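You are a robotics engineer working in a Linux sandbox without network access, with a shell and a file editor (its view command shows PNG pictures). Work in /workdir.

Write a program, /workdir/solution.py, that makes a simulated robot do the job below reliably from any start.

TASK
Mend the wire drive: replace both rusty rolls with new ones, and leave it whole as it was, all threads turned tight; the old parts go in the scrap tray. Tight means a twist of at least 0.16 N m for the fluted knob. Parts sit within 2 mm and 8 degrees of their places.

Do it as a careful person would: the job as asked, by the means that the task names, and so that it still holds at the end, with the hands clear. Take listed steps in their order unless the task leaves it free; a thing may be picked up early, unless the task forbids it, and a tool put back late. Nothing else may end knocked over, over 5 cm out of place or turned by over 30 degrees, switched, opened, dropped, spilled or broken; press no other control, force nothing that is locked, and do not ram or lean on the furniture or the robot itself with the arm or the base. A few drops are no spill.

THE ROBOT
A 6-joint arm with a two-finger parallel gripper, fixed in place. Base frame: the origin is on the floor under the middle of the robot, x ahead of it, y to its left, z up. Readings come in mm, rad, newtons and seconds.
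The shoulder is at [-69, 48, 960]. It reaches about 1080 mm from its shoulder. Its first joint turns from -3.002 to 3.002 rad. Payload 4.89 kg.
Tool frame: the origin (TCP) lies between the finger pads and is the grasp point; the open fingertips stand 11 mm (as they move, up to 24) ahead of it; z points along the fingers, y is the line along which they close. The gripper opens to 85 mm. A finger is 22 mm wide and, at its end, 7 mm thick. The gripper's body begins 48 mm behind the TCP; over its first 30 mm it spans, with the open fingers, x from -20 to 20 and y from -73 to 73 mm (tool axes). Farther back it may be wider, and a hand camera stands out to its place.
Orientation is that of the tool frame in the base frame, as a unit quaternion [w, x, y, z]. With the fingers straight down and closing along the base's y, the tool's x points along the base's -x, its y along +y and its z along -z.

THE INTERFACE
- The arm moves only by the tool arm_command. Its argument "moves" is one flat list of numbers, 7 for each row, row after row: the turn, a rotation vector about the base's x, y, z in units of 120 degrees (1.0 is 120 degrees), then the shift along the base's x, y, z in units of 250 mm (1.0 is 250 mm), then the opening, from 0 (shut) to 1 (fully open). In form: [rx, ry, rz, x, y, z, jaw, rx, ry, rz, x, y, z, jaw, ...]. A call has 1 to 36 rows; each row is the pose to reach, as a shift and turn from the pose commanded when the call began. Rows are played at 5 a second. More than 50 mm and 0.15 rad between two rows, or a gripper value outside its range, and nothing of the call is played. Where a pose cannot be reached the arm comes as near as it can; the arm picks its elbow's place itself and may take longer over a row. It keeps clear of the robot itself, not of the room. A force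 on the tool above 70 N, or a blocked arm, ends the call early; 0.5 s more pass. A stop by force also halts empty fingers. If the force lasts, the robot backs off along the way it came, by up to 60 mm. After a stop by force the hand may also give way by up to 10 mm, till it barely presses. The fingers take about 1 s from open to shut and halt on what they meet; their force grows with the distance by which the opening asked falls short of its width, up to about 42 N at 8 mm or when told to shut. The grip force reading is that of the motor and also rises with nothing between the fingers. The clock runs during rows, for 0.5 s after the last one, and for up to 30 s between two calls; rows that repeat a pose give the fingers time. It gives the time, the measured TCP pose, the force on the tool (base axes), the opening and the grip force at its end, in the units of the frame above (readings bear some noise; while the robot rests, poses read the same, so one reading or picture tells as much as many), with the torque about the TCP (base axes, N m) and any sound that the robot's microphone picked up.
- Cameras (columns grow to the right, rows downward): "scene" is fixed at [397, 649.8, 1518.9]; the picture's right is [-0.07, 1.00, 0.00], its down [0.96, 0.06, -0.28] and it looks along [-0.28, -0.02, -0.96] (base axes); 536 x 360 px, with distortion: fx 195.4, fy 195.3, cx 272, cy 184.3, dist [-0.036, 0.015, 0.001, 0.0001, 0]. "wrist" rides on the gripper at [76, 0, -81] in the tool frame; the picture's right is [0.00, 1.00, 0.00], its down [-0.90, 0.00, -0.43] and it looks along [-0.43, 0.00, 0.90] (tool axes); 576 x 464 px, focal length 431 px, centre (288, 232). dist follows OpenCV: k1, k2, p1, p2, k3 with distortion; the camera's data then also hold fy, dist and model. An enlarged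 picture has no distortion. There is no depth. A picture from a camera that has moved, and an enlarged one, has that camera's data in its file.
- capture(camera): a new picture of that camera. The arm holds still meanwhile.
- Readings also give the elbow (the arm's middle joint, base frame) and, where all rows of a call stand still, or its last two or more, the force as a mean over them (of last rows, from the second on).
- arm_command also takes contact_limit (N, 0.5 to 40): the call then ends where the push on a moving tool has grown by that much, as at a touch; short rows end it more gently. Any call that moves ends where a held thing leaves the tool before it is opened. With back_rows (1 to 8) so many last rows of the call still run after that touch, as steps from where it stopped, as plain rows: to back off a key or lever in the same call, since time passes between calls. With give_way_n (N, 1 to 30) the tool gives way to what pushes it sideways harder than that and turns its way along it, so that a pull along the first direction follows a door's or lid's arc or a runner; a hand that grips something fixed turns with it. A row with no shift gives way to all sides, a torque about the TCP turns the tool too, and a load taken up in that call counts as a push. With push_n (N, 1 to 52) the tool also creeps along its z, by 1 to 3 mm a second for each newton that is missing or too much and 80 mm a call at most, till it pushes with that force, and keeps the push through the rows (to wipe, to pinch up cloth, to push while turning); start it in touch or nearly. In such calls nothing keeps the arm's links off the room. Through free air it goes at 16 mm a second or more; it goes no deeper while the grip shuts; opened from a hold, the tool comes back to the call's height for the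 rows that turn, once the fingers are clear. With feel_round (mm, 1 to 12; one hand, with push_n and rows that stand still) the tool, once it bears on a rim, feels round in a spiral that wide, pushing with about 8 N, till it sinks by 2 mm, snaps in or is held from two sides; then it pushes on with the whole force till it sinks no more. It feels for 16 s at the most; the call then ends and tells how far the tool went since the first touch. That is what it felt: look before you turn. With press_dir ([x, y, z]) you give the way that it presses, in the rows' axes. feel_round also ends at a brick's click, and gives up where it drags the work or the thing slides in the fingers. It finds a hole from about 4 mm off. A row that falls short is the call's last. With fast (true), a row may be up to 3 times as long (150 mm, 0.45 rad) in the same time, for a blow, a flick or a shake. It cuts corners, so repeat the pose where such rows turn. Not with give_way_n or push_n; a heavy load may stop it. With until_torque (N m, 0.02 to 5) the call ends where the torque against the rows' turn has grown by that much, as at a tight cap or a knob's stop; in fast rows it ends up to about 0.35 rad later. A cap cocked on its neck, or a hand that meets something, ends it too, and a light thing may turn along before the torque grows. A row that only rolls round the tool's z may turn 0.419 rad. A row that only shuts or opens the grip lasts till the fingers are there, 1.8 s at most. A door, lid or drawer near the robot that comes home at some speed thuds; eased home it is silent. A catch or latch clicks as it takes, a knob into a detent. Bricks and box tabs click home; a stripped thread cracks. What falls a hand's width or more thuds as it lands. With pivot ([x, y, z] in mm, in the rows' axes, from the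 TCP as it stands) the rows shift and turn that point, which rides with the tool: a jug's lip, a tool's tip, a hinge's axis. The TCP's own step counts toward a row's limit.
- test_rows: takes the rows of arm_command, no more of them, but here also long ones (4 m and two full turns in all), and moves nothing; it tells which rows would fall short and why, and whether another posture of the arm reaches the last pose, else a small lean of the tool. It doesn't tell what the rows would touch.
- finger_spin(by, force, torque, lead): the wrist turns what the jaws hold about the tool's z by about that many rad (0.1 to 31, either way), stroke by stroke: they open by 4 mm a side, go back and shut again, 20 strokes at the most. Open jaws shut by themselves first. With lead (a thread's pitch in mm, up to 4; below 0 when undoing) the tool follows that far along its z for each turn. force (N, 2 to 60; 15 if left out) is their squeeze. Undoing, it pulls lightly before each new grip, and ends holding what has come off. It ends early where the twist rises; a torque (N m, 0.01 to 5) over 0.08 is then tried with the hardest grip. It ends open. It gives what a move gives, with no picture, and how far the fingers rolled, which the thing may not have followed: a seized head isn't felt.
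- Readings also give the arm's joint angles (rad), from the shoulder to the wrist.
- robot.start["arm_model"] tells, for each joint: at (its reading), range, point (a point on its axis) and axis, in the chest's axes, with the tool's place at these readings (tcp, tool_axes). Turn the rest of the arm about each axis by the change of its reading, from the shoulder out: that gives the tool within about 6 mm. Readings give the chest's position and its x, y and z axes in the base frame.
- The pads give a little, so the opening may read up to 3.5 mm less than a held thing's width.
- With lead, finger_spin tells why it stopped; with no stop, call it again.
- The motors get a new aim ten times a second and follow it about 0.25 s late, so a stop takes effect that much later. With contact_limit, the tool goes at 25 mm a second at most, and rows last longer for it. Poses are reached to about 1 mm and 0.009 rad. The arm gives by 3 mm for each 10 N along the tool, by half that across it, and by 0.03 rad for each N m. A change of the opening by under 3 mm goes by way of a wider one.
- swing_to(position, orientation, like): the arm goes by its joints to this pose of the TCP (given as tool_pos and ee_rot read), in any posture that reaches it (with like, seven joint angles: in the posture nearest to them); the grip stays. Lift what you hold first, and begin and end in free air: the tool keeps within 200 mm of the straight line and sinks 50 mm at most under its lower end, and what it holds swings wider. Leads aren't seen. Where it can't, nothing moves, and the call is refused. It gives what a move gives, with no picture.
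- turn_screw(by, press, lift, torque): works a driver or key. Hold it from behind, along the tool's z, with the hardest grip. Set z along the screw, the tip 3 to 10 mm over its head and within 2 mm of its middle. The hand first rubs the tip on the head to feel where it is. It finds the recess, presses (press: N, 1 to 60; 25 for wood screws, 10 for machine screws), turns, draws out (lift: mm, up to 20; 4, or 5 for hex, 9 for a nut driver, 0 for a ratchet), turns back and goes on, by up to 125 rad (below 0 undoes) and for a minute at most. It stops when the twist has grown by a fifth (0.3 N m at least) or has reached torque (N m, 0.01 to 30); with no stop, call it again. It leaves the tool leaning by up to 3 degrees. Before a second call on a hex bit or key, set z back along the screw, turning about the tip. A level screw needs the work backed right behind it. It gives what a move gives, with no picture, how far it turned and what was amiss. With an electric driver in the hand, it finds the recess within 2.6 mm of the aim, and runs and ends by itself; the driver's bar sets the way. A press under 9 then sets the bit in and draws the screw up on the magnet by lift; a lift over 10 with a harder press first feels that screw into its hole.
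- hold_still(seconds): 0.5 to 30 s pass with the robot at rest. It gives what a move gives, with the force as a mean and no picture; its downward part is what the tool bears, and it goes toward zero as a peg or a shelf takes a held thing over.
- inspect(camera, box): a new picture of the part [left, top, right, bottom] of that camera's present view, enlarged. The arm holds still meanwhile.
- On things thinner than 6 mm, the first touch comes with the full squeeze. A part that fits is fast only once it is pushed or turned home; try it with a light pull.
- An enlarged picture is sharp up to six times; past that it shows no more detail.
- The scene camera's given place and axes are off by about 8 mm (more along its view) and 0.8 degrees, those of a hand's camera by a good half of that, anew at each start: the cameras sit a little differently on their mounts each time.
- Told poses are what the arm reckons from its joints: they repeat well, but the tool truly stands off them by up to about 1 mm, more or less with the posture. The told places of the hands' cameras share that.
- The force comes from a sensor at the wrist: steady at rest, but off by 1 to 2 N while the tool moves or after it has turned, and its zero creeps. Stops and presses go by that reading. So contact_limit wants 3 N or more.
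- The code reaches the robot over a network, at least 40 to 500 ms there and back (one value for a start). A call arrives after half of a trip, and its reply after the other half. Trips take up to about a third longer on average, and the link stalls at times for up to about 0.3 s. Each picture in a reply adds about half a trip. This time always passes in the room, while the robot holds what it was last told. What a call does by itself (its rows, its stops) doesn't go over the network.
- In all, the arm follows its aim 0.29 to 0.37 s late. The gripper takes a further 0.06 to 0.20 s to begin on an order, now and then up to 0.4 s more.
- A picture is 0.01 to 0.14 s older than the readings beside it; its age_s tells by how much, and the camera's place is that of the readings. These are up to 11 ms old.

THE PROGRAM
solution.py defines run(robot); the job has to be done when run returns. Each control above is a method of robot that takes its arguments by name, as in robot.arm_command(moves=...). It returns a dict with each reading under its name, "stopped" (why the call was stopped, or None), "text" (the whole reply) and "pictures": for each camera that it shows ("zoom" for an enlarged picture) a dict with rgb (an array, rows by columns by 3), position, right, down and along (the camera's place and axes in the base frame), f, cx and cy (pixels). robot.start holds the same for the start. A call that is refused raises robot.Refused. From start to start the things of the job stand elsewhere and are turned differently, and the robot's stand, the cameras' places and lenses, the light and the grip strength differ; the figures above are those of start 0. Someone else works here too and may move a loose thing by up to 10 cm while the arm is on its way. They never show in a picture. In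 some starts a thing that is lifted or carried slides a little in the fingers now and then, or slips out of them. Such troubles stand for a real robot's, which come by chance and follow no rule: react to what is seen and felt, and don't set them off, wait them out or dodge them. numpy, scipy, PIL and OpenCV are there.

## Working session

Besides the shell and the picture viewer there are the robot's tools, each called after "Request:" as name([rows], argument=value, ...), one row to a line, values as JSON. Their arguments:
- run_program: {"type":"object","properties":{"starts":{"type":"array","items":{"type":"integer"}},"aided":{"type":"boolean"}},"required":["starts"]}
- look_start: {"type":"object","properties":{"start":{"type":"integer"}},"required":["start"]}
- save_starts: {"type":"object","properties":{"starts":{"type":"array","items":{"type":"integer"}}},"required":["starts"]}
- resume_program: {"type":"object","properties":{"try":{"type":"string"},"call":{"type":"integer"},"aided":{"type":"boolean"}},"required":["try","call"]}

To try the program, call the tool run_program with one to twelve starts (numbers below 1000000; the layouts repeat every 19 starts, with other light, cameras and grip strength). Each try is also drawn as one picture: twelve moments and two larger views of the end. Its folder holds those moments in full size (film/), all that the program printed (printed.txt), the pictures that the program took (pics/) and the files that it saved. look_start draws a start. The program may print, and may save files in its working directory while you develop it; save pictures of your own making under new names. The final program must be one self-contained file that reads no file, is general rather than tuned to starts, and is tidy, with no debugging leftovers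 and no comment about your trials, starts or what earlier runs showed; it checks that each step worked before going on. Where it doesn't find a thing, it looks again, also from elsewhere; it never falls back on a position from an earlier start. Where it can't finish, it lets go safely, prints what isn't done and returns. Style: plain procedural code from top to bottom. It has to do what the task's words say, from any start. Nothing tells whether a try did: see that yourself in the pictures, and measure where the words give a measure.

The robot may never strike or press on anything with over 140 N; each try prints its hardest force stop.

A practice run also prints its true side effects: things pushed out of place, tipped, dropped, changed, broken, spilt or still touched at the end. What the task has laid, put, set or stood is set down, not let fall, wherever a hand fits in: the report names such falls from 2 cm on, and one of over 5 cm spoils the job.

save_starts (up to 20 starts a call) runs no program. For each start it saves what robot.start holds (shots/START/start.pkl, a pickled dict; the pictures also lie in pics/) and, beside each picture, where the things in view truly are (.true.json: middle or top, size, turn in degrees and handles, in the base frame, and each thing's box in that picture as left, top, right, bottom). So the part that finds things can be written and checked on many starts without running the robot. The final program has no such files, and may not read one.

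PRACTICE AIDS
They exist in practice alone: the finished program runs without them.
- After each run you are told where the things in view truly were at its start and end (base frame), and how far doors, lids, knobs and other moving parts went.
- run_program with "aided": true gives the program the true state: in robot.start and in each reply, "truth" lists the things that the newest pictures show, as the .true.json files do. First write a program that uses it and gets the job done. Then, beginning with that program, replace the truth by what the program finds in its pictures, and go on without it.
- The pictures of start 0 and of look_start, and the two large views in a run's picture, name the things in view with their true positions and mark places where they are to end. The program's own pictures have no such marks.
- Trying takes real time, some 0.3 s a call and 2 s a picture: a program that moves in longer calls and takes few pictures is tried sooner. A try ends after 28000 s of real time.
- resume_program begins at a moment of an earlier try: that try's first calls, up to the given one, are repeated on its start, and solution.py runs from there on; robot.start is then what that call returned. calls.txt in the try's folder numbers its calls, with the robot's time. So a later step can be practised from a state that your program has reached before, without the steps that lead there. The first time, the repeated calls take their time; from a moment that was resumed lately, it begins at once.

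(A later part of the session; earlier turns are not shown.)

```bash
        if share > 0.55 and all(np.linalg.norm(pose[0] - other[0]) > 12 for other in poses):
            poses.append(pose)
    return poses


def see_tray(picture):
    """The scrap tray's pose, x along its short side, if the picture shows the whole of it."""
    for patch in blobs(redness(picture) > 0.15, 2000):
        middle, long_side, short_side, heading = bounding_box(back_project(picture, patch, job.bench + 0.8 * TRAY_RIM))
        if 150 < long_side < 190 and 110 < short_side < 150:
            across = outward_heading(middle) + wrap(heading + np.pi / 2 - outward_heading(middle), np.pi)
            return at_height(middle, job.bench), turn(across * UP)
    return None


'''
open('dev/p2_vision.py','w').write(t)
EOF
rm dev/p2b_kinds.py
cat > dev/p3_find.py <<'EOF'
# ---------------------------------------------------------------- finding things on the bench

def on_drive(x, y, z=0.0):
    return job.drive[0] + job.drive[1] @ [x, y, z]


def places_for_the_drive():
    """Where to look for the drive: at yellow patches in the scene picture, then all round the robot's front."""
    picture = arm.robot.capture(camera="scene")["pictures"]["scene"]
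    z = USUAL_BENCH + GUARD.seat
    strength, places = yellowness(picture), []
    for patch in blobs(strength > 0.1, 15):
        middle, long_side, _, _ = bounding_box(back_project(picture, patch, z - 15))
        if 50 < long_side < 300 and 350 < flat_distance(middle, arm.base) < 950:
            places.append((strength[patch[:, 1], patch[:, 0]].sum(), at_height(middle, z)))
    sweep = [at_height(arm.base + turn(angle * UP) @ [650, 0, 0], z) for angle in np.arange(-1.4, 1.8, 0.35)]
    return [place for _, place in sorted(places, key=lambda entry: -entry[0])[:3]] + sweep


def find_guard_on_drive():
    for place in places_for_the_drive():
        while abs(swing := wrap(outward_heading(place) - outward_heading(arm.pos))) > 1.3:
            round_base = turn(np.sign(swing) * 0.8 * UP)
            move((arm.base + round_base @ (arm.pos - arm.base), round_base @ arm.rot))
        picture = look_at(place, 320)
        pose = picture and see_guard(picture, place[2] + np.arange(-60, 61, 15))
        if pose:
            return pose, picture
    raise Mishap("the wire drive was not found")


def measure_drive():
    """Find the drive, calibrate the hand camera on the guard's warning signs and feel the guard's height."""
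    job.bench = USUAL_BENCH
    guard, first = find_guard_on_drive()
    motor = np.array([[x, y, -50] for x in range(90, 150, 10) for y in (-10, 0, 10)])
    ends = [guard, (guard[0], guard[1] @ turn(np.pi * UP))]
    guard = max(ends, key=lambda end: sample(first, darkness(first), end[0] + motor @ end[1].T, -0.25).mean())
    job.bench = guard[0][2] - GUARD.seat
    outward = outward_heading(guard[0])
    aside = wrap(turn_vector(guard[1])[2] + np.pi / 2 - outward, np.pi)
    pictures = [first]
    for swing in (None, np.clip(aside - np.sign(aside) * np.pi, -2.6, 2.6), aside):
        if swing is not None:
            travel((guard[0] + 62 * UP, hand(outward + swing)))
        picture = look_at(guard[0], 200, pitch=-0.4) if swing is None else snap()
        seen = picture and see_guard(picture, guard[0][2] + np.array([-8, 0, 8]))
        if seen:
            guesses = [(guard[0], turn(turn_vector(guard[1]) * UP))] * len(pictures) + [same_way_round(seen, guard)]
            pictures.append(picture)
            guard, _ = fit(GUARD, guesses, pictures, [20, 20, 30, 0, 0, 0.1], (1.2, 1), calibrate=True)
    job.work = hand(outward + wrap(turn_vector(guard[1])[2] + np.pi / 2 - outward, np.pi))
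    job.bench = guard[0][2] - GUARD.seat
    felt = feel_top(GUARD, guard[0])
    guesses = [(guard[0] + felt * UP, guard[1])] + [guard] * (len(pictures) - 1)
    guard, share = fit(GUARD, guesses, pictures, [20, 20, 0, 0, 0, 0.1], (1.2, 1), calibrate=True)
    print(".drive", guard[0].round(2), felt, share, arm.camera_error.round(3))
    if len(pictures) < 4 or share < 0.8 or abs(felt) > 3.5:
        arm.camera_error = np.zeros(6)
        raise Mishap("the views of the guard do not agree")
    job.bench = guard[0][2] - GUARD.seat
    job.drive = at_height(guard[0], job.bench), guard[1]


def bench_places():
    """Points from which the hand camera covers the bench round the drive, the likeliest first."""
    return [on_drive(x, y) for x, y in ((-90, -170), (-150, 40), (-20, 170), (-50, 340), (110, 300), (-20, 520),
                                        (-240, 280), (-240, -120), (-120, -400), (90, -250))]


def survey_bench():
    """Note the bare bench, the tray and the new rolls."""
    job.grid = level_grid(job.drive[0], 500, 4.0)
    job.bare = np.zeros(job.grid.shape[:2], bool)
    job.tray, rolls = None, []
    for count, place in enumerate(bench_places()):
        if count >= 3 and job.tray and len(rolls) >= 2:
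            break
        picture = look_at(place, 400, pitch=-0.25)
        if picture:
            job.bare |= sample(picture, ndimage.binary_opening(surfaces(picture)[0], iterations=2), job.grid, 0, 0)
            job.tray = job.tray or see_tray(picture)
            for pose in see_parts(ROLL, picture):
                if pose[0][2] < job.bench + 40 and all(flat_distance(pose[0], other[0]) > 25 for other in rolls):
                    rolls.append(pose)
    print(".survey", job.tray and job.tray[0], [r[0].round(1) for r in rolls])
    if not job.tray or len(rolls) < 2:
        raise Mishap("the scrap tray or a new roll was not found")
    return rolls


def is_another(part, pose):
    """Whether a sighting is the drive's pinion or some other part whose place is known."""
    known = [other.pose[0] for other in job.parts if other is not part and other.kind is part.kind and not other.lost]
    return any(np.linalg.norm((pose[0] - place) * [1, 1, 0.5]) < 14 for place in known + [on_drive(0, 0, 55)])


def close_look(part, rough):
    """Measure a part from two sides; gives its pose and the pictures, or None."""
    kind, views = part.kind, []
    for swing in (0.6, -0.6, 1.5, -1.5):
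        picture = look_at(rough[0], 260, swing, half=None if kind is GUARD else 75)
        seen = [pose for pose in (see_parts(kind, picture) if picture else [])
                if flat_distance(pose[0], rough[0]) < 30 and not is_another(part, pose)]
        if seen:
            rough = same_way_round(min(seen, key=lambda pose: np.linalg.norm(pose[0] - rough[0])), rough)
            views.append((rough, picture))
        if len(views) == 2:
            guesses, pictures = zip(*views)
            pose, share = fit(kind, guesses, pictures, [10, 10, 20, 0.6, 0.6, 0.1 * (kind is GUARD)], (2, 1.5, 1.2))
            print(".close", kind.name, pose[0].round(1), np.degrees(np.arccos(pose[1][2, 2])).round(1), share)
            return (settled(kind, pose), pictures) if share > 0.55 else None
        if swing < 0 and not views:
            break
    return None


def settled(kind, pose):
    """A part that is seen nearly flat on the bench or the board does lie flat on it."""
    for floor in (0, BOARD_TOP):
        z = job.bench + floor + kind.foot
        lean = lean_of(pose[1][:, 2])
        if abs(pose[0][2] - z) < 2 and np.linalg.norm(lean) < (0.2 if kind in (KNOB, COLLAR) else 0.05):
            return at_height(pose[0], z), turn(-lean) @ pose[1]
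    return pose


def locate(part):
    """Find a loose part: where it was last, round that place, then all over the bench. Notes what lies near it."""
    last = at_height(part.pose[0], job.bench)
    ring = [last + turn(angle * UP) @ [150, 0, 0] for angle in outward_heading(last) + np.pi / 2 * np.arange(1, 5)]
    result = None if part.lost else close_look(part, part.pose)
    for place in [last] + ring + bench_places():
        if result:
            break
        picture = look_at(place, 380, pitch=-0.25)
        seen = [pose for pose in (see_parts(part.kind, picture) if picture else []) if not is_another(part, pose)]
        for pose in sorted(seen, key=lambda pose: flat_distance(pose[0], last))[:3]:
            result = result or close_look(part, same_way_round(pose, part.pose))
    if not result:
        raise LookupError(f"the {part.kind.name} was not found")
    part.pose, part.lost = result[0], False
    part.near = relief(part, result[1])


# ---------------------------------------------------------------- room for the fingers

def relief(part, pictures):
    """Points on top of what lies round a part: each column is as high as no picture sees the ground through it."""
    grid = level_grid(at_height(part.pose[0], job.bench), 60, 1.5)
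    height, solid = np.zeros(grid.shape[:2]), np.ones(grid.shape[:2], bool)
    masks = [surfaces(picture) for picture in pictures]
    for z in np.arange(0, 27, 2.0):
        for picture, (wood, green) in zip(pictures, masks):
            ground = wood if z <= BOARD_TOP else ndimage.binary_closing(wood | green, iterations=3)
            solid &= ~sample(picture, ground, grid + z * UP, 0, 0)
        height[solid] = z
    points = (grid + height[..., None] * UP).reshape(-1, 3)
    local = (points - part.pose[0]) @ part.pose[1]
    own = np.minimum(flat_distance(local, 0), flat_distance(points, part.pose[0])) < part.kind.width / 2 + 3
    return points[~own]


def block_top(pose, x0, x1, y0, y1, z):
    spans = [np.linspace(a, b, int((b - a) / 4) + 2) for a, b in ((x0, x1), (y0, y1))]
    return pose[0] + np.stack(np.meshgrid(*spans, [z]), -1).reshape(-1, 3) @ pose[1].T


def known_obstacles(part):
    """Points on top of the drive, the tray's rim and the other parts."""
    tops = [block_top(job.drive, *block) for block in DRIVE_BLOCKS]
    tops += [block_top(job.drive, -5, 5, y - 5, y + 5, STUD_TOP) for y in (-SHAFT_OFFSET, SHAFT_OFFSET)
             if flat_distance(on_drive(0, y), part.pose[0]) > 8]
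    tops += [block_top(job.tray, *rim, TRAY_RIM)
             for rim in ((-60, -58, -80, 80), (58, 60, -80, 80), (-60, 60, -80, -78), (-60, 60, 78, 80))]
    for other in job.parts:
        if other is not part and not other.lost:
            x, y = (29, 60) if other.kind is GUARD else (0.4 * other.kind.width,) * 2
            tops.append(block_top(other.pose, -x, x, -y, y, other.kind.top))
    return np.vstack(tops)


def clearance(pos, rot, width, gap, points):
    """Least room between the points and the hand, as it comes along its z to this pose and shuts to the width."""
    x, y, z = ((points - pos) @ rot).T
    tip, side = tip_ahead(width), gap / 2
    room = 10.0
    for front, x0, x1, y0, y1 in ((tip + 0.7, -11, 11, width / 2, side + 8), (tip - 4, -11, 11, width / 2, side + 13),
                                  (tip - 15, -14, 14, width / 2, side + 20), (tip - 35, -19, 19, 0, side + 36),
                                  (tip - 55, -20, 20, 0, 73), (-78, -42, 42, 0, 60), (-60, 40, 105, 0, 25)):
        level = z < front
        if level.any():
            apart = np.max([x0 - x[level], x[level] - x1, y0 - np.abs(y[level]), np.abs(y[level]) - y1], 0)
            room = min(room, apart.min() - 0.02 * np.sum(apart < 0))
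    return room


def grasp_at(kind, pose, rot, higher=0.0):
    """The tool pose with this rotation that has the shut fingertips at the part's grip height."""
    return pose[0] + (kind.grip + higher) * pose[1][:, 2] - tip_ahead(kind.width) * rot[:, 2], rot


def plan_grasp(part):
    """The grasp (tool pose and opening) that has room, is within reach and holds the part best."""
    kind, (centre, axes) = part.kind, part.pose
    tall = known_obstacles(part)
    tall = tall[flat_distance(tall, centre) < 150]
    points = np.vstack([tall, part.near]) if kind is not GUARD else tall
    above = tall[tall[:, 2] > centre[2] + 12]
    headings = np.radians([90, -90] if kind is GUARD else np.arange(0, 360, 10))
    pitches = [0.0] if kind is GUARD else np.radians([0, 9, -9, 18, -18, 26, -26, 33, -33])
    options = []
    for heading, pitch, higher, spare in product(headings, pitches, (0, 1.5, 3), (14, 8, 5)):
        lift = higher + 11 * abs(np.sin(pitch))
        if kind.grip + lift < kind.top - 3.5:
            options.append((7 * abs(pitch) + 0.8 * higher + 12 / spare, heading, pitch, lift, kind.width + spare))
    best, best_score = None, -np.inf
    for cost, heading, pitch, lift, gap in sorted(options):
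        if 5 - cost <= best_score:
            break
        pos, rot = grasp_at(kind, part.pose, axes @ hand(heading, pitch), lift)
        back = -22 * rot[:, 2]
        if not (reachable(pos, rot) and reachable(at_height(pos + back, job.bench + TRAVEL), rot)):
            continue
        room = min(clearance(pos, rot, kind.width, gap, points),
                   flat_distance(above, centre + back).min(initial=99) - kind.width / 2 + 2)
        tried = sum(np.linalg.norm(turn_vector(rot @ other.T)) < 0.4 for other in part.blocked)
        score = (min(room, 5) + 2 * min(room - 1, 0) - cost - 4 * tried
                 - 0.3 * abs(posture(pos, rot)[1] - posture(pos, job.work)[1]))
        if score > best_score:
            best, best_score = (pos, rot, gap), score
            note = (round(room, 1), np.degrees([heading, pitch]).round(), round(lift, 1), gap)
    if best is None:
        raise LookupError(f"the {kind.name} lies out of reach")
    print(".plan", kind.name, note)
    return best


def free_spot(part):
    """A bare place on the bench in front of the drive where the part can wait."""
    guard = part.kind is GUARD
    room = ndimage.distance_transform_edt(job.bare) * 4.0
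    for other in job.parts:
        if other is not part and not other.seated:
            room = np.minimum(room, flat_distance(job.grid, other.pose[0]) - (67 if other.kind is GUARD else 15))
    cost = flat_distance(job.grid, on_drive(-180, -180) if guard else on_drive(-140, 0))
    cost += 20 * np.maximum((95 if guard else 65) - room, 0)
    for index in np.argsort(cost, axis=None)[:3000]:
        spot = job.grid.reshape(-1, 3)[index]
        if reachable(spot + 25 * UP, job.work):
            return spot
    raise LookupError("there is no room on the bench")


EOF
cat > dev/p4_task.py <<'EOF'
# ---------------------------------------------------------------- picking up and setting down

def feel_top(kind, origin):
    """Touch the top of a part that should have its origin here; gives how much higher it stands."""
    touch = origin + (kind.top + tip_ahead(kind.probe)) * UP
    above = at_height(touch, max(touch[2] + 10, job.bench + STUD_TOP + 2 * kind.top + tip_ahead(kind.probe) + 3))
    if flat_distance(arm.pos, above) > 20:
        travel((above, job.work))
    move((at_height(arm.pos, max(arm.pos[2], above[2])), arm.rot))
    move((above, hand(heading_and_lean(arm.rot)[0])), gap=kind.probe, step=15)
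    creep(touch - 5 * UP, slow=10)
    higher = tool_pose()[0][2] - touch[2]
    move((above, arm.rot))
    print(".felt", kind.name, round(higher, 2))
    return higher


def look_in_hand():
    """Measure how the held part sits in the fingers; gives its pose, or None if it cannot be made out."""
    kind, expected = arm.held.kind, carried_pose()
    picture = snap() if kind is GUARD else snap(expected[0], kind.width / 2 + 12)
    rot = tool_pose()[1]
    best, best_share = None, 0.4
    for slide in (0, 4, -4, 8, -8):
        guess = expected[0] + slide * rot[:, 0], expected[1]
        pose, share = fit(kind, [guess], [picture], [4, 1, 1.5, 0.005, 0.1, 0.005], (3, 2, 1.2, 1), axes=rot)
        if share > best_share + 0.03:
            best, best_share = pose, share
        if best_share > 0.75:
            break
    if best:
        print(".hand", kind.name, best[0].round(2), "moved", ((best[0] - expected[0]) @ rot).round(2), np.degrees(turn_vector(best[1] @ expected[1].T) @ rot).round(1), round(best_share, 2))
        note_in_hand(arm.held, best)
    return best


def take_from_drive(part):
    """Grip a part that sits on the drive and draw it straight up."""
    kind = part.kind
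    pos, rot = grasp_at(kind, part.pose, job.work)
    travel((pos + (kind.top - kind.grip + 6) * UP, rot), kind.width + 12)
    if creep(pos, slow=0):
        set_gap(0)
    if arm.gap or not gripped(part):
        part.seated, part.lost = False, True
        raise Mishap(f"the {kind.name} was not gripped on the drive")
    note_in_hand(part, part.pose)
    look_in_hand()
    draw_off(part)


def draw_off(part):
    part.seated = False
    clear = job.bench + STUD_TOP + (6 if part.kind is GUARD else 3)
    if not creep(arm.pos + (clear - (carried_pose()[0][2] - part.kind.foot)) * UP, limit=20, slow=0):
        release().lost = True
        raise Mishap(f"the {part.kind.name} does not come off")


def take_from_bench(part):
    """Pick up a loose part, with a last look from just above it."""
    kind = part.kind
    if part.lost or part.near is None:
        locate(part)
    pos, rot, gap = plan_grasp(part)
    travel((pos - 22 * rot[:, 2], rot), gap)
    picture = snap() if kind is GUARD else snap(part.pose[0], kind.width / 2 + 15)
    pose, share = fit(kind, [part.pose], [picture], [4, 4, 0, 0, 0, 0], (3, 2, 1.2))
    print(".confirm", kind.name, (pose[0] - part.pose[0]).round(2), round(share, 2))
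    if share < 0.45 or flat_distance(pose[0], part.pose[0]) > 3:
        part.lost = True
        raise Mishap(f"the {kind.name} is no longer where it was")
    pos, part.pose = pos + pose[0] - part.pose[0], pose
    if not creep(pos, limit=4, slow=0) and np.linalg.norm(arm.pos - pos) > 2:
        part.blocked.append(rot)
    else:
        set_gap(0)
    part.near = None
    if arm.gap or not gripped(part):
        set_gap(gap)
        move((arm.pos - 22 * rot[:, 2], rot))
        raise Mishap(f"the {kind.name} was not gripped")
    note_in_hand(part, (pose[0] + rot[:, 1] * (rot[:, 1] @ (tool_pose()[0] - pose[0])), pose[1]))
    move((arm.pos - 22 * rot[:, 2], rot), step=8)


def pick(part):
    if part.lost and part.kind is not GUARD and flat_distance(part.pose[0], part.home[0]) < 5:
        part.pose, part.seated, part.lost = resting_pose(part), True, False
    if part.seated:
        take_from_drive(part)
    else:
        take_from_bench(part)


def resting_pose(part):
    """Where a part comes to rest when it is put on the drive; a knob still has its thread before it."""
    return part.home[0] + (THREAD_LENGTH if part.kind is KNOB else 0) * UP, part.home[1]


def tool_for(target, rot):
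    """The tool pose, turned about like rot, that holds the carried part upright at the target."""
    rot = turn(-lean_of(rot @ arm.in_hand[1][:, 2])) @ rot
    return target - rot @ arm.in_hand[0], rot


def release():
    part = let_go_of()
    set_gap(part.kind.width + 9)
    return part


def set_down(target, rot, start):
    """Lower the held part from start mm over the target till it bears; gives how far over the target that was."""
    pos, rot = tool_for(target, rot)
    move((pos + start * UP, rot), step=25)
    creep(pos - 5 * UP, limit=4, slow=10)
    return tool_pose()[0][2] - pos[2]


def park(part):
    """Stand the held part on a bare place of the bench."""
    kind = part.kind
    spot = free_spot(part)
    travel(tool_for(spot + (kind.foot + 115) * UP, job.work))
    if kind is not GUARD:
        picture = snap(spot, 40)
        if sample(picture, surfaces(picture)[0], level_grid(spot, 24, 2.0), 1, 0).mean() < 0.9:
            job.bare &= flat_distance(job.grid, spot) > 20
            raise Mishap("the place on the bench is not bare")
    look_in_hand()
    if set_down(spot + kind.foot * UP, job.work, 20) > 7:
        job.bare &= flat_distance(job.grid, spot) > 20
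        raise Mishap(f"the {kind.name} met something over the bench")
    release()
    part.pose, part.near = (at_height(part.pose[0], job.bench + kind.foot), part.pose[1]), np.empty((0, 3))


def in_tray(point):
    x, y, z = (point - job.tray[0]) @ job.tray[1]
    return abs(x) < 48 and abs(y) < 68 and z < TRAY_RIM


def find_tray():
    """Look for the tray from over its last place, then from higher up and from round about."""
    for x, y, z in ((10, 0, 160), (30, 0, 290), (30, 110, 290), (30, -110, 290), (-80, 0, 290), (120, 0, 290)):
        pose = job.tray[0] + job.tray[1] @ [x, y, z], job.tray[1] @ FINGERS_DOWN
        if reachable(*pose):
            travel(pose)
            tray = see_tray(snap())
            if tray:
                print(".tray", tray[0].round(1), np.degrees(turn_vector(tray[1])[2]).round(1))
                job.tray = tray
                return
    raise LookupError("the scrap tray was not found")


def scrap(part):
    """Lay the held roll in the tray, beside the other one, and see that it lies there."""
    find_tray()
    target = job.tray[0] + job.tray[1] @ [22 * part.side, 14 * part.side, TRAY_FLOOR + RUSTY.foot]
    rot = job.tray[1] @ FINGERS_DOWN
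    travel(tool_for(target + 110 * UP, rot))
    if set_down(target, rot, TRAY_RIM + 8) > 20:
        raise Mishap("the rusty roll met the tray's rim")
    release()
    find_tray()
    picture = snap(part.pose[0], 60)
    print(".scrapped", [(p[0].round(1), in_tray(p[0])) for p in see_parts(RUSTY, picture)])
    if not in_tray(part.pose[0]):
        part.lost = True
        raise Mishap("the rusty roll is not in the tray")


# ---------------------------------------------------------------- work on the drive

def unscrew(knob):
    """Undo a knob stroke by stroke till a light pull lifts it. The hand's place on the way gives the shaft's axis."""
    pos, rot = grasp_at(KNOB, knob.pose, job.work)
    travel((pos + 20 * UP, rot), KNOB.width + 10)
    if not creep(pos, slow=0):
        raise Mishap("the fingers do not fit round the knob")
    axis = []
    for _ in range(12):
        roll_to(arm.roll_limit)
        set_gap(0)
        if not gripped(knob):
            raise Mishap("the knob was not gripped")
        rise = PITCH * arm.roll_limit / np.pi
        roll_to(-arm.roll_limit, rise)
        knob.pose = knob.pose[0] + rise * UP, LEVEL
        before = tool_pose()[0]
        axis.append(before)
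        play([(arm.pos + pull * UP, arm.rot, 0) for pull in (1.5, 3, 3)])
        if tool_pose()[0][2] - before[2] > 1.8:
            break
        play([(at_height(np.mean(axis, 0), before[2]), arm.rot, gap) for gap in (0, KNOB.width + 9)])
    else:
        raise LookupError("the knob does not come off")
    print(".axis", (np.mean(axis, 0) - knob.home[0])[:2].round(2), np.std(axis, 0).round(2), len(axis))
    for part in job.parts:
        if part.side == knob.side:
            part.home = at_height(np.mean(axis + [knob.home[0]], 0), part.home[0][2]), LEVEL
            part.pose = part.home if part.seated else part.pose
    note_in_hand(knob, (tool_pose()[0] - (tip_ahead(KNOB.width) + KNOB.grip) * UP, LEVEL))
    draw_off(knob)


def put_on(part):
    """Lower the held part on to its place on the drive, searching round it if it catches, and let go."""
    kind, target = part.kind, resting_pose(part)[0]
    start = job.bench + STUD_TOP + (12 if kind is GUARD else 8) + kind.foot - target[2]
    travel(tool_for(target + (start + 6) * UP, job.work))
    for x, y in ((0, 0), (0, 0), (0, 1.5), (0, -1.5), (1.2, 0), (-1.2, 0), (0, 3), (0, -3)):
        seen = look_in_hand()
        if not seen and (x, y) == (0, 0):
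            print(".unseen")
        short = set_down(target + job.drive[1] @ [x, y, 0], job.work, start)
        if 1 < short < (10 if kind is GUARD else 4) or (kind is ROLL and 1 < short < 17):
            pushed = arm.pos[2]
            creep(arm.pos - (short + 3) * UP, limit=10)
            short -= pushed - arm.pos[2]
        print(".short", kind.name, round(short, 2))
        if short < (2.8 if kind is KNOB else 4):
            release()
            part.pose, part.seated = resting_pose(part), True
            return
        creep(arm.pos + (start - short) * UP, limit=20, slow=0)
    park(part)
    raise Mishap(f"the {kind.name} does not go on")


def seat(part):
    """Put a roll, a collar or the guard on, and feel that it is all the way down."""
    put_on(part)
    if abs(feel_top(part.kind, part.home[0])) > 1.5:
        part.seated, part.lost = False, True
        raise Mishap(f"the {part.kind.name} does not sit at its height")


def run_down(knob):
    """Spin the knob down with a grip so light that the fingers slide once it is home. True when it is."""
    drop = PITCH * arm.roll_limit / np.pi
    height = grasp_at(KNOB, resting_pose(knob), FINGERS_DOWN)[0][2]
    lowest = height - THREAD_LENGTH + drop
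    move((at_height(knob.home[0], height), job.work), step=3)
    for stroke in range(12):
        angle, free = arm.reading["joint angles"][6], arm.reading["torque"][2]
        roll_to(-arm.roll_limit)
        drift = (free - arm.reading["torque"][2]) * 2 * arm.roll_limit / max(angle + arm.roll_limit, 1.0)
        set_gap(KNOB.width - 1.9)
        play([(arm.pos - (1.6 if stroke < 2 else 0.8) * UP, arm.rot, arm.gap)])
        stopped = not roll_to(arm.roll_limit, until_torque=0.14 + max(drift, 0))
        loaded = arm.reading["torque"][2]
        height = max(height - drop, lowest)
        set_gap(KNOB.width + 9)
        print(".stroke", stroke, stopped, round(drift, 2), round(loaded - arm.reading["torque"][2], 2))
        if (stopped or loaded - arm.reading["torque"][2] > 0.07 or stroke > 6) and tighten(knob, height):
            return True
        move((at_height(knob.home[0], height), hand(heading_and_lean(arm.rot)[0])))
    return False


def tighten(knob, height):
    """Turn on in small steps with the full grip. True if the twist, read against the open hand, was enough."""
    move((at_height(knob.home[0], height), hand(heading_and_lean(arm.rot)[0])))
    roll_to(min(arm.reading["joint angles"][6], 1.0))
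    zero = twist()
    set_gap(0)
    for step in range(20):
        felt = arm.reading["torque"][2] - zero
        if felt > TIGHT or (step >= 4 and felt < 0.1):
            break
        play([(arm.pos, turn(-np.clip(0.6 * (TIGHT - felt), 0.04, 0.1) * UP) @ arm.rot, 0)] * 2)
    loaded = twist()
    set_gap(KNOB.width + 9)
    reached = loaded - twist()
    print(".tight", round(reached, 3))
    return reached > 0.2


def screw_on(knob):
    """Put a knob on its stud, turn it tight and feel that it has gone all the way down."""
    put_on(knob)
    tight = run_down(knob)
    higher = feel_top(KNOB, knob.home[0])
    if tight and abs(higher) < 1.5:
        return
    if -1.5 < higher < THREAD_LENGTH + 2:
        knob.pose = knob.home[0] + higher * UP, LEVEL
        unscrew(knob)
    else:
        knob.seated, knob.lost = False, True
    raise Mishap("the knob did not turn tight")


def close_guard(guard):
    """Put the guard back and see that it sits as it did."""
    seat(guard)
    travel((guard.home[0] + 62 * UP, job.work), FULL_GAP)
    pose, share = fit(GUARD, [guard.home], [snap()], [4, 4, 0, 0.05, 0.05, 0.05], (3, 2, 1.2))
    print(".guard", (pose[0] - guard.home[0]).round(2), turn_vector(pose[1] @ guard.home[1].T).round(3), share)
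    if share < 0.7 or flat_distance(pose[0], guard.home[0]) > 1.8 or np.linalg.norm(turn_vector(pose[1] @ guard.home[1].T)) > 0.05:
        guard.seated, guard.lost = False, True
        raise Mishap("the guard sits askew")


# ---------------------------------------------------------------- the job

def persist(step, *arguments):
    """Do a step, and again after a mishap."""
    for _ in range(8):
        try:
            return step(*arguments)
        except Mishap as mishap:
            print(f"Trying again: {mishap}.")
            if not arm.held:
                back_off()
    raise LookupError("too many tries failed")


def back_off():
    """Free the fingers and raise the hand."""
    if arm.gap < arm.reading["finger_gap"] + 1:
        set_gap(min(arm.reading["finger_gap"] + 8, FULL_GAP))
    move((at_height(arm.pos, max(arm.pos[2], job.bench + TRAVEL + 20)), arm.rot), step=20)


def bring(part, put):
    if part.kind is RUSTY and part.lost and not over_drive(part.pose[0]):
        find_tray()
        locate(part)
        if in_tray(part.pose[0]):
            return
    if not arm.held:
        pick(part)
    put(part)


def take_knob_off(knob):
    if knob.seated and not arm.held:
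        unscrew(knob)
    bring(knob, park)


def add_part(kind, side, pose=None):
    """Book a part with its home on the drive; without a pose of its own it sits there."""
    home = on_drive(0, side * SHAFT_OFFSET, kind.seat), job.drive[1]
    job.parts.append(SimpleNamespace(kind=kind, side=side, home=home, pose=pose or home, seated=pose is None,
                                     lost=False, near=None, blocked=[]))
    return job.parts[-1]


def list_steps(new_rolls):
    guard = add_part(GUARD, 0)
    knobs, collars, rusty = ([add_part(kind, side) for side in (-1, 1)] for kind in (KNOB, COLLAR, RUSTY))
    rolls = [add_part(ROLL, side, pose) for side, pose in zip((-1, 1), new_rolls)]
    return ([("take the guard off", bring, guard, park)]
            + [("take a knob off", take_knob_off, knob) for knob in knobs]
            + [("take a collar off", bring, collar, park) for collar in collars]
            + [("scrap a rusty roll", bring, roll, scrap) for roll in rusty]
            + [("fit a new roll", bring, roll, seat) for roll in rolls]
            + [("put a collar back", bring, collar, seat) for collar in collars]
            + [("screw a knob tight", bring, knob, screw_on) for knob in knobs]
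            + [("put the guard back", bring, guard, close_guard)])


def leave_safely():
    """Set down what the hand still holds and lift the hand clear."""
    try:
        if arm.held:
            persist(park, arm.held)
        back_off()
    except (Mishap, LookupError, arm.robot.Refused) as trouble:
        print(f"The hand could not be cleared: {trouble}.")


def run(robot):
    set_up_arm(robot)
    steps = [("the whole job",)]
    try:
        persist(measure_drive)
        steps = list_steps(persist(survey_bench))
        while steps:
            print(".step", steps[0][0], arm.reading["t"])
            persist(*steps[0][1:])
            steps.pop(0)
        move((arm.pos + 80 * UP, arm.rot))
        print("Done: both rolls are new, the knobs are tight and the guard is back on.")
    except (Mishap, LookupError, robot.Refused) as trouble:
        print(f"Stopped, since {trouble}. Not done: {', '.join(step[0] for step in steps)}.")
        leave_safely()
EOF
cat > dev/build.sh <<'EOF'
cd /workdir; cat dev/p0_head.py dev/p1_motion.py dev/p2_vision.py dev/p3_find.py dev/p4_task.py > dev/all.py; cat dev/all.py $1 dev/harness.py > solution.py; python3 -m py_compile solution.py
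EOF
bash dev/build.sh; cat > dev/t5.py <<'EOF'
from util import *
import json
from all import *
for s in range(19):
    d=load(f'../shots/{s}/start.pkl')
    set_up_arm(SimpleNamespace(start=d,capture=lambda camera:d))
    g=[t for t in json.load(open(f'../shots/{s}/pics/000_scene.true.json'))['things'] if t['name']=='roll guard'][0]
    print(s,[int(flat_distance(p,np.array(g['centre']))) for p in places_for_the_drive()[:-10]],end='; ')
EOF
cd dev; python3 t5.py; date
```

```text
0 [10]; 1 [8]; 2 [36]; 3 [8]; 4 [2, 267]; 5 [13]; 6 [15]; 7 [8]; 8 [25]; 9 [36]; 10 [10]; 11 [5]; 12 [10, 286]; 13 [16]; 14 [14]; 15 [16]; 16 [7, 259]; 17 [9]; 18 [6]; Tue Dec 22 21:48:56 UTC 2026
```

```bash
cd /workdir; wc -l dev/*.py solution.py; cat dev/p0_head.py dev/p1_motion.py
```

```text
  1190 dev/all.py
    19 dev/e1.py
    38 dev/e2.py
    43 dev/e3.py
    45 dev/e4.py
    30 dev/e5.py
    37 dev/harness.py
    73 dev/lib0.py
    42 dev/p0_head.py
   198 dev/p1_motion.py
   304 dev/p2_vision.py
   254 dev/p3_find.py
   392 dev/p4_task.py
    10 dev/t1.py
    35 dev/t2.py
    18 dev/t3.py
    10 dev/t4.py
     8 dev/t5.py
     4 dev/tile.py
    18 dev/util.py
  1227 solution.py
  3995 total
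"""Mend the wire drive: take off guard, knobs and collars, swap both rolls, and build it up again.

Lengths are in mm, angles in rad, forces in N. A pose is a pair (position, rotation matrix) in the base frame.
The drive's own frame has its origin on the bench under the guard's middle, x toward the motor and z up.
"""
from itertools import product
from types import SimpleNamespace

import cv2
import numpy as np
from scipy import ndimage
from scipy.optimize import least_squares
from scipy.spatial.transform import Rotation

UP = np.array([0.0, 0.0, 1.0])
LEVEL = np.eye(3)
FINGERS_DOWN = np.diag([-1.0, 1.0, -1.0])
FULL_GAP = 85.0
MOUNT_DOUBT = np.array([4, 4, 8, 0.01, 0.01, 0.01])     # how far the hand camera may sit off its told place
USUAL_BENCH = 740.0                                     # only aims the first look; the bench is then measured

# Heights over the bench.
BOARD_TOP, TRAY_FLOOR, TRAY_RIM, PLATE_TOP, STUD_TOP, TRAVEL = 12.0, 4.0, 35.0, 50.0, 90.0, 142.0
# The drive's fixed blocks, as (x from, x to, y from, y to, top): plate, motor, pressure arms, wire guides, gears.
DRIVE_BLOCKS = [(-51, 81, -88, 88, 50), (70, 180, -28, 28, 62), (47, 80, -80, 80, 72), (14, 27, 46, 102, 71),
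                (14, 27, -102, -46, 71), (14, 27, -15, 15, 71), (-23, 23, -76, 76, 57)]
SHAFT_OFFSET = 32.0
PITCH = 1.25                # of the knobs' thread
THREAD_LENGTH = 7.0
TIGHT = 0.26                # N m; the task asks for 0.16 at least
RING = (14.7, 17.5)         # radii of the painted ring on a roll
SIGN_CORNERS = np.array([[8.46, 51.5], [8.46, 33.1], [-8.06, 42.3]])    # a warning triangle on the guard
SIGN_LINE = 1.75

arm = SimpleNamespace(held=None)    # the robot, its last readings, its commanded pose and its hand camera
job = SimpleNamespace(parts=[])     # what is known of the bench and of the things on it


class Mishap(Exception):
    """A step went wrong in a way that another try may put right."""


# ---------------------------------------------------------------- geometry

def turn(vector):
    return Rotation.from_rotvec(vector).as_matrix()


def turn_vector(rot):
    return Rotation.from_matrix(rot).as_rotvec()


def wrap(angle, period=2 * np.pi):
    return (angle + period / 2) % period - period / 2


def unit(vector):
    return vector / np.maximum(np.linalg.norm(vector, axis=-1, keepdims=True), 1e-9)


def flat_distance(a, b):
    return np.linalg.norm((np.asarray(a) - b)[..., :2], axis=-1)


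def at_height(point, z):
    return np.array([point[0], point[1], z])


def lean_of(axis):
    """The rotation vector that takes the vertical to this axis."""
    return unit(np.cross(UP, axis)) * np.arccos(np.clip(axis[2], -1, 1))


def hand(heading, pitch=0.0):
    """Fingers down, the camera looking toward the heading; pitch swings the fingertips that way."""
    return turn(heading * UP) @ turn([0, -pitch, 0]) @ FINGERS_DOWN


def heading_and_lean(rot):
    lean = lean_of(-rot[:, 2])
    upright = turn(-lean) @ rot
    return np.arctan2(-upright[1, 0], -upright[0, 0]), lean


def tip_ahead(gap):
    """How far the fingertips stand ahead of the TCP at this opening."""
    return np.sqrt(57.15 ** 2 - (gap / 2 - 4.9) ** 2) - 33.0


# ---------------------------------------------------------------- the arm

def set_up_arm(robot):
    """Take the arm's measures, its pose and the hand camera's mount from the start readings."""
    model = robot.start["arm_model"]
    point, side = np.array(model["point"]), np.array(model["axis"][1])
    tool_z = np.array(model["axis"][6])
    arm.robot, arm.reading = robot, robot.start
    arm.base = np.array(robot.start["chest position"]) + point[0]
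    arm.length = sum(np.linalg.norm(np.cross(point[i + 1] - point[i], side)) for i in (2, 3))
    arm.sideways = (point[5] - point[0]) @ side
    arm.wrist_link = np.linalg.norm(np.cross(point[6] - point[5], tool_z))
    arm.tool_link = (np.array(model["tcp"]) - point[5]) @ tool_z
    arm.roll_limit = model["range"][6][1] - 0.2
    arm.pos, arm.rot = tool_pose()
    arm.gap = FULL_GAP
    arm.camera = robot.start["pictures"]["wrist"]
    arm.mount = {key: arm.rot.T @ arm.camera[key] for key in ("right", "down", "along")}
    arm.camera_at = arm.rot.T @ (arm.camera["position"] - arm.pos)
    arm.camera_error = np.zeros(6)


def tool_pose():
    w, x, y, z = arm.reading["ee_rot"]
    return np.array(arm.reading["tool_pos"], float), Rotation.from_quat([x, y, z, w]).as_matrix()


def posture(pos, rot):
    """For a tool pose: the first joint's angle, the last joint's angle and the arm's stretch (1 is straight)."""
    wrist = pos - arm.tool_link * rot[:, 2] - arm.base
    swing = np.arctan2(wrist[1], wrist[0]) - np.arcsin(np.clip(arm.sideways / np.hypot(*wrist[:2]), -1, 1))
    side = np.array([-np.sin(swing), np.cos(swing), 0.0])
    outward = unit(np.cross(rot[:, 2], side))
    stretch = np.linalg.norm(wrist - arm.sideways * side - arm.wrist_link * outward) / arm.length
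    return swing, np.arctan2(outward @ rot[:, 1], -outward @ rot[:, 0]), stretch


def reachable(pos, rot):
    _, roll, stretch = posture(pos, rot)
    return 0.22 < stretch < 0.985 and abs(roll) < arm.roll_limit


def outward_heading(point):
    return posture(point, FINGERS_DOWN)[0]


def steps_between(start, end, step, turn_step):
    """Poses from start to end, turning the way round that the wrist joint allows."""
    (heading0, lean0), (heading1, lean1) = heading_and_lean(start[1]), heading_and_lean(end[1])
    (swing0, roll0, _), (swing1, roll1, _) = posture(*start), posture(*end)
    by_joints = wrap(swing1 - swing0) - (roll1 - roll0)
    spin = by_joints + wrap(heading1 - heading0 - by_joints)
    angle = np.hypot(spin, np.linalg.norm(lean1 - lean0))
    count = int(np.ceil(max(np.linalg.norm(end[0] - start[0]) / step, angle / turn_step, 1)))
    return [(start[0] + f * (end[0] - start[0]), turn(lean0 + f * (lean1 - lean0)) @ hand(heading0 + f * spin))
            for f in np.arange(1, count + 1) / count]


def send(rows, **options):
    """One call with rows of (position, rotation, gap); keeps track of the commanded pose. False if it was stopped."""
    moves = [np.r_[turn_vector(rot @ arm.rot.T) / np.radians(120), (pos - arm.pos) / 250, gap / FULL_GAP]
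             for pos, rot, gap in rows]
    arm.reading = arm.robot.arm_command(moves=np.ravel(moves).tolist(), **options)
    arm.pos, arm.rot, arm.gap = rows[-1]
    if arm.reading["stopped"]:
        arm.pos, arm.rot = tool_pose()
    return not arm.reading["stopped"]


def play(rows, **options):
    """Play any number of rows, and see that a carried part is still in the fingers. False if it was stopped."""
    done = all(send(rows[first:first + 36], **options) for first in range(0, len(rows), 36))
    if arm.held and not done:
        send([(arm.pos, arm.rot, arm.gap)] * 2)
    if arm.held and not gripped(arm.held):
        part = let_go_of()
        part.lost = True
        raise Mishap(f"the {part.kind.name} left the fingers")
    return done


def gripped(part):
    return -3.6 < arm.reading["finger_gap"] - part.kind.width < 2.0


def carried_pose():
    """Where the held part is, going by how it was last seen in the hand."""
    pos, rot = tool_pose()
    return pos + rot @ arm.in_hand[0], rot @ arm.in_hand[1]


def note_in_hand(part, pose):
    pos, rot = tool_pose()
    arm.held, arm.in_hand = part, (rot.T @ (pose[0] - pos), rot.T @ pose[1])


def let_go_of():
    """Book the held part as lying where it now is."""
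    part, arm.held.pose, arm.held = arm.held, carried_pose(), None
    return part


def set_gap(gap):
    play([(arm.pos, arm.rot, gap)] * 2)


def move(*poses, gap=None, step=45.0):
    """Go through free air by way of these poses."""
    gap = arm.gap if gap is None else gap
    path = [(arm.pos, arm.rot)]
    for pose in poses:
        path += steps_between(path[-1], pose, step, 0.13) + [pose]
    if not play([(pos, rot, gap) for pos, rot in path[1:]]):
        raise Mishap("the arm was stopped on its way")
    pos, rot = tool_pose()
    arm.pos = arm.pos + 0.25 * (pos - arm.pos)
    arm.rot = turn(0.25 * turn_vector(rot @ arm.rot.T)) @ arm.rot


def travel(pose, gap=None):
    """Go to a pose over the top of everything on the bench."""
    height = job.bench + TRAVEL + (48 if arm.held and arm.held.kind is GUARD else 0)
    corners = [(at_height(pos, height), rot) for pos, rot in ((arm.pos, arm.rot), pose) if pos[2] < height - 2]
    move(*corners, pose, gap=gap, step=30.0 if arm.held else 45.0)


def creep(goal, limit=5.0, slow=8.0):
    """Go straight to the goal, the last stretch slowly, and stop at a touch. True if nothing was touched."""
    start, rot = arm.pos, arm.rot
    length, way = np.linalg.norm(goal - start), unit(goal - start)
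    marks = np.r_[np.arange(0, length - slow, 4.0), np.arange(max(length - slow, 0), length, 2.0), length][1:]
    free = play([(start + mark * way, rot, arm.gap) for mark in marks], contact_limit=limit)
    if not free:
        arm.pos, arm.rot = start + way * (way @ (arm.pos - start)), rot
    return free


def roll_to(angle, rise=0.0, **options):
    """Roll the upright tool till the last joint has this angle, then let it rise."""
    by = arm.reading["joint angles"][6] - angle
    turns = np.linspace(0, by, int(abs(by) / 0.41) + 2)[1:]
    rows = [(arm.pos, turn(part * UP) @ arm.rot, arm.gap) for part in turns]
    return play(rows + [(arm.pos + rise * UP, rows[-1][1], arm.gap)], **options)


def twist():
    """The torque about the vertical, as a mean of a few readings."""
    readings = [arm.reading] + [arm.robot.hold_still(seconds=0.5) for _ in range(2)]
    return np.mean([reading["torque"][2] for reading in readings])
```

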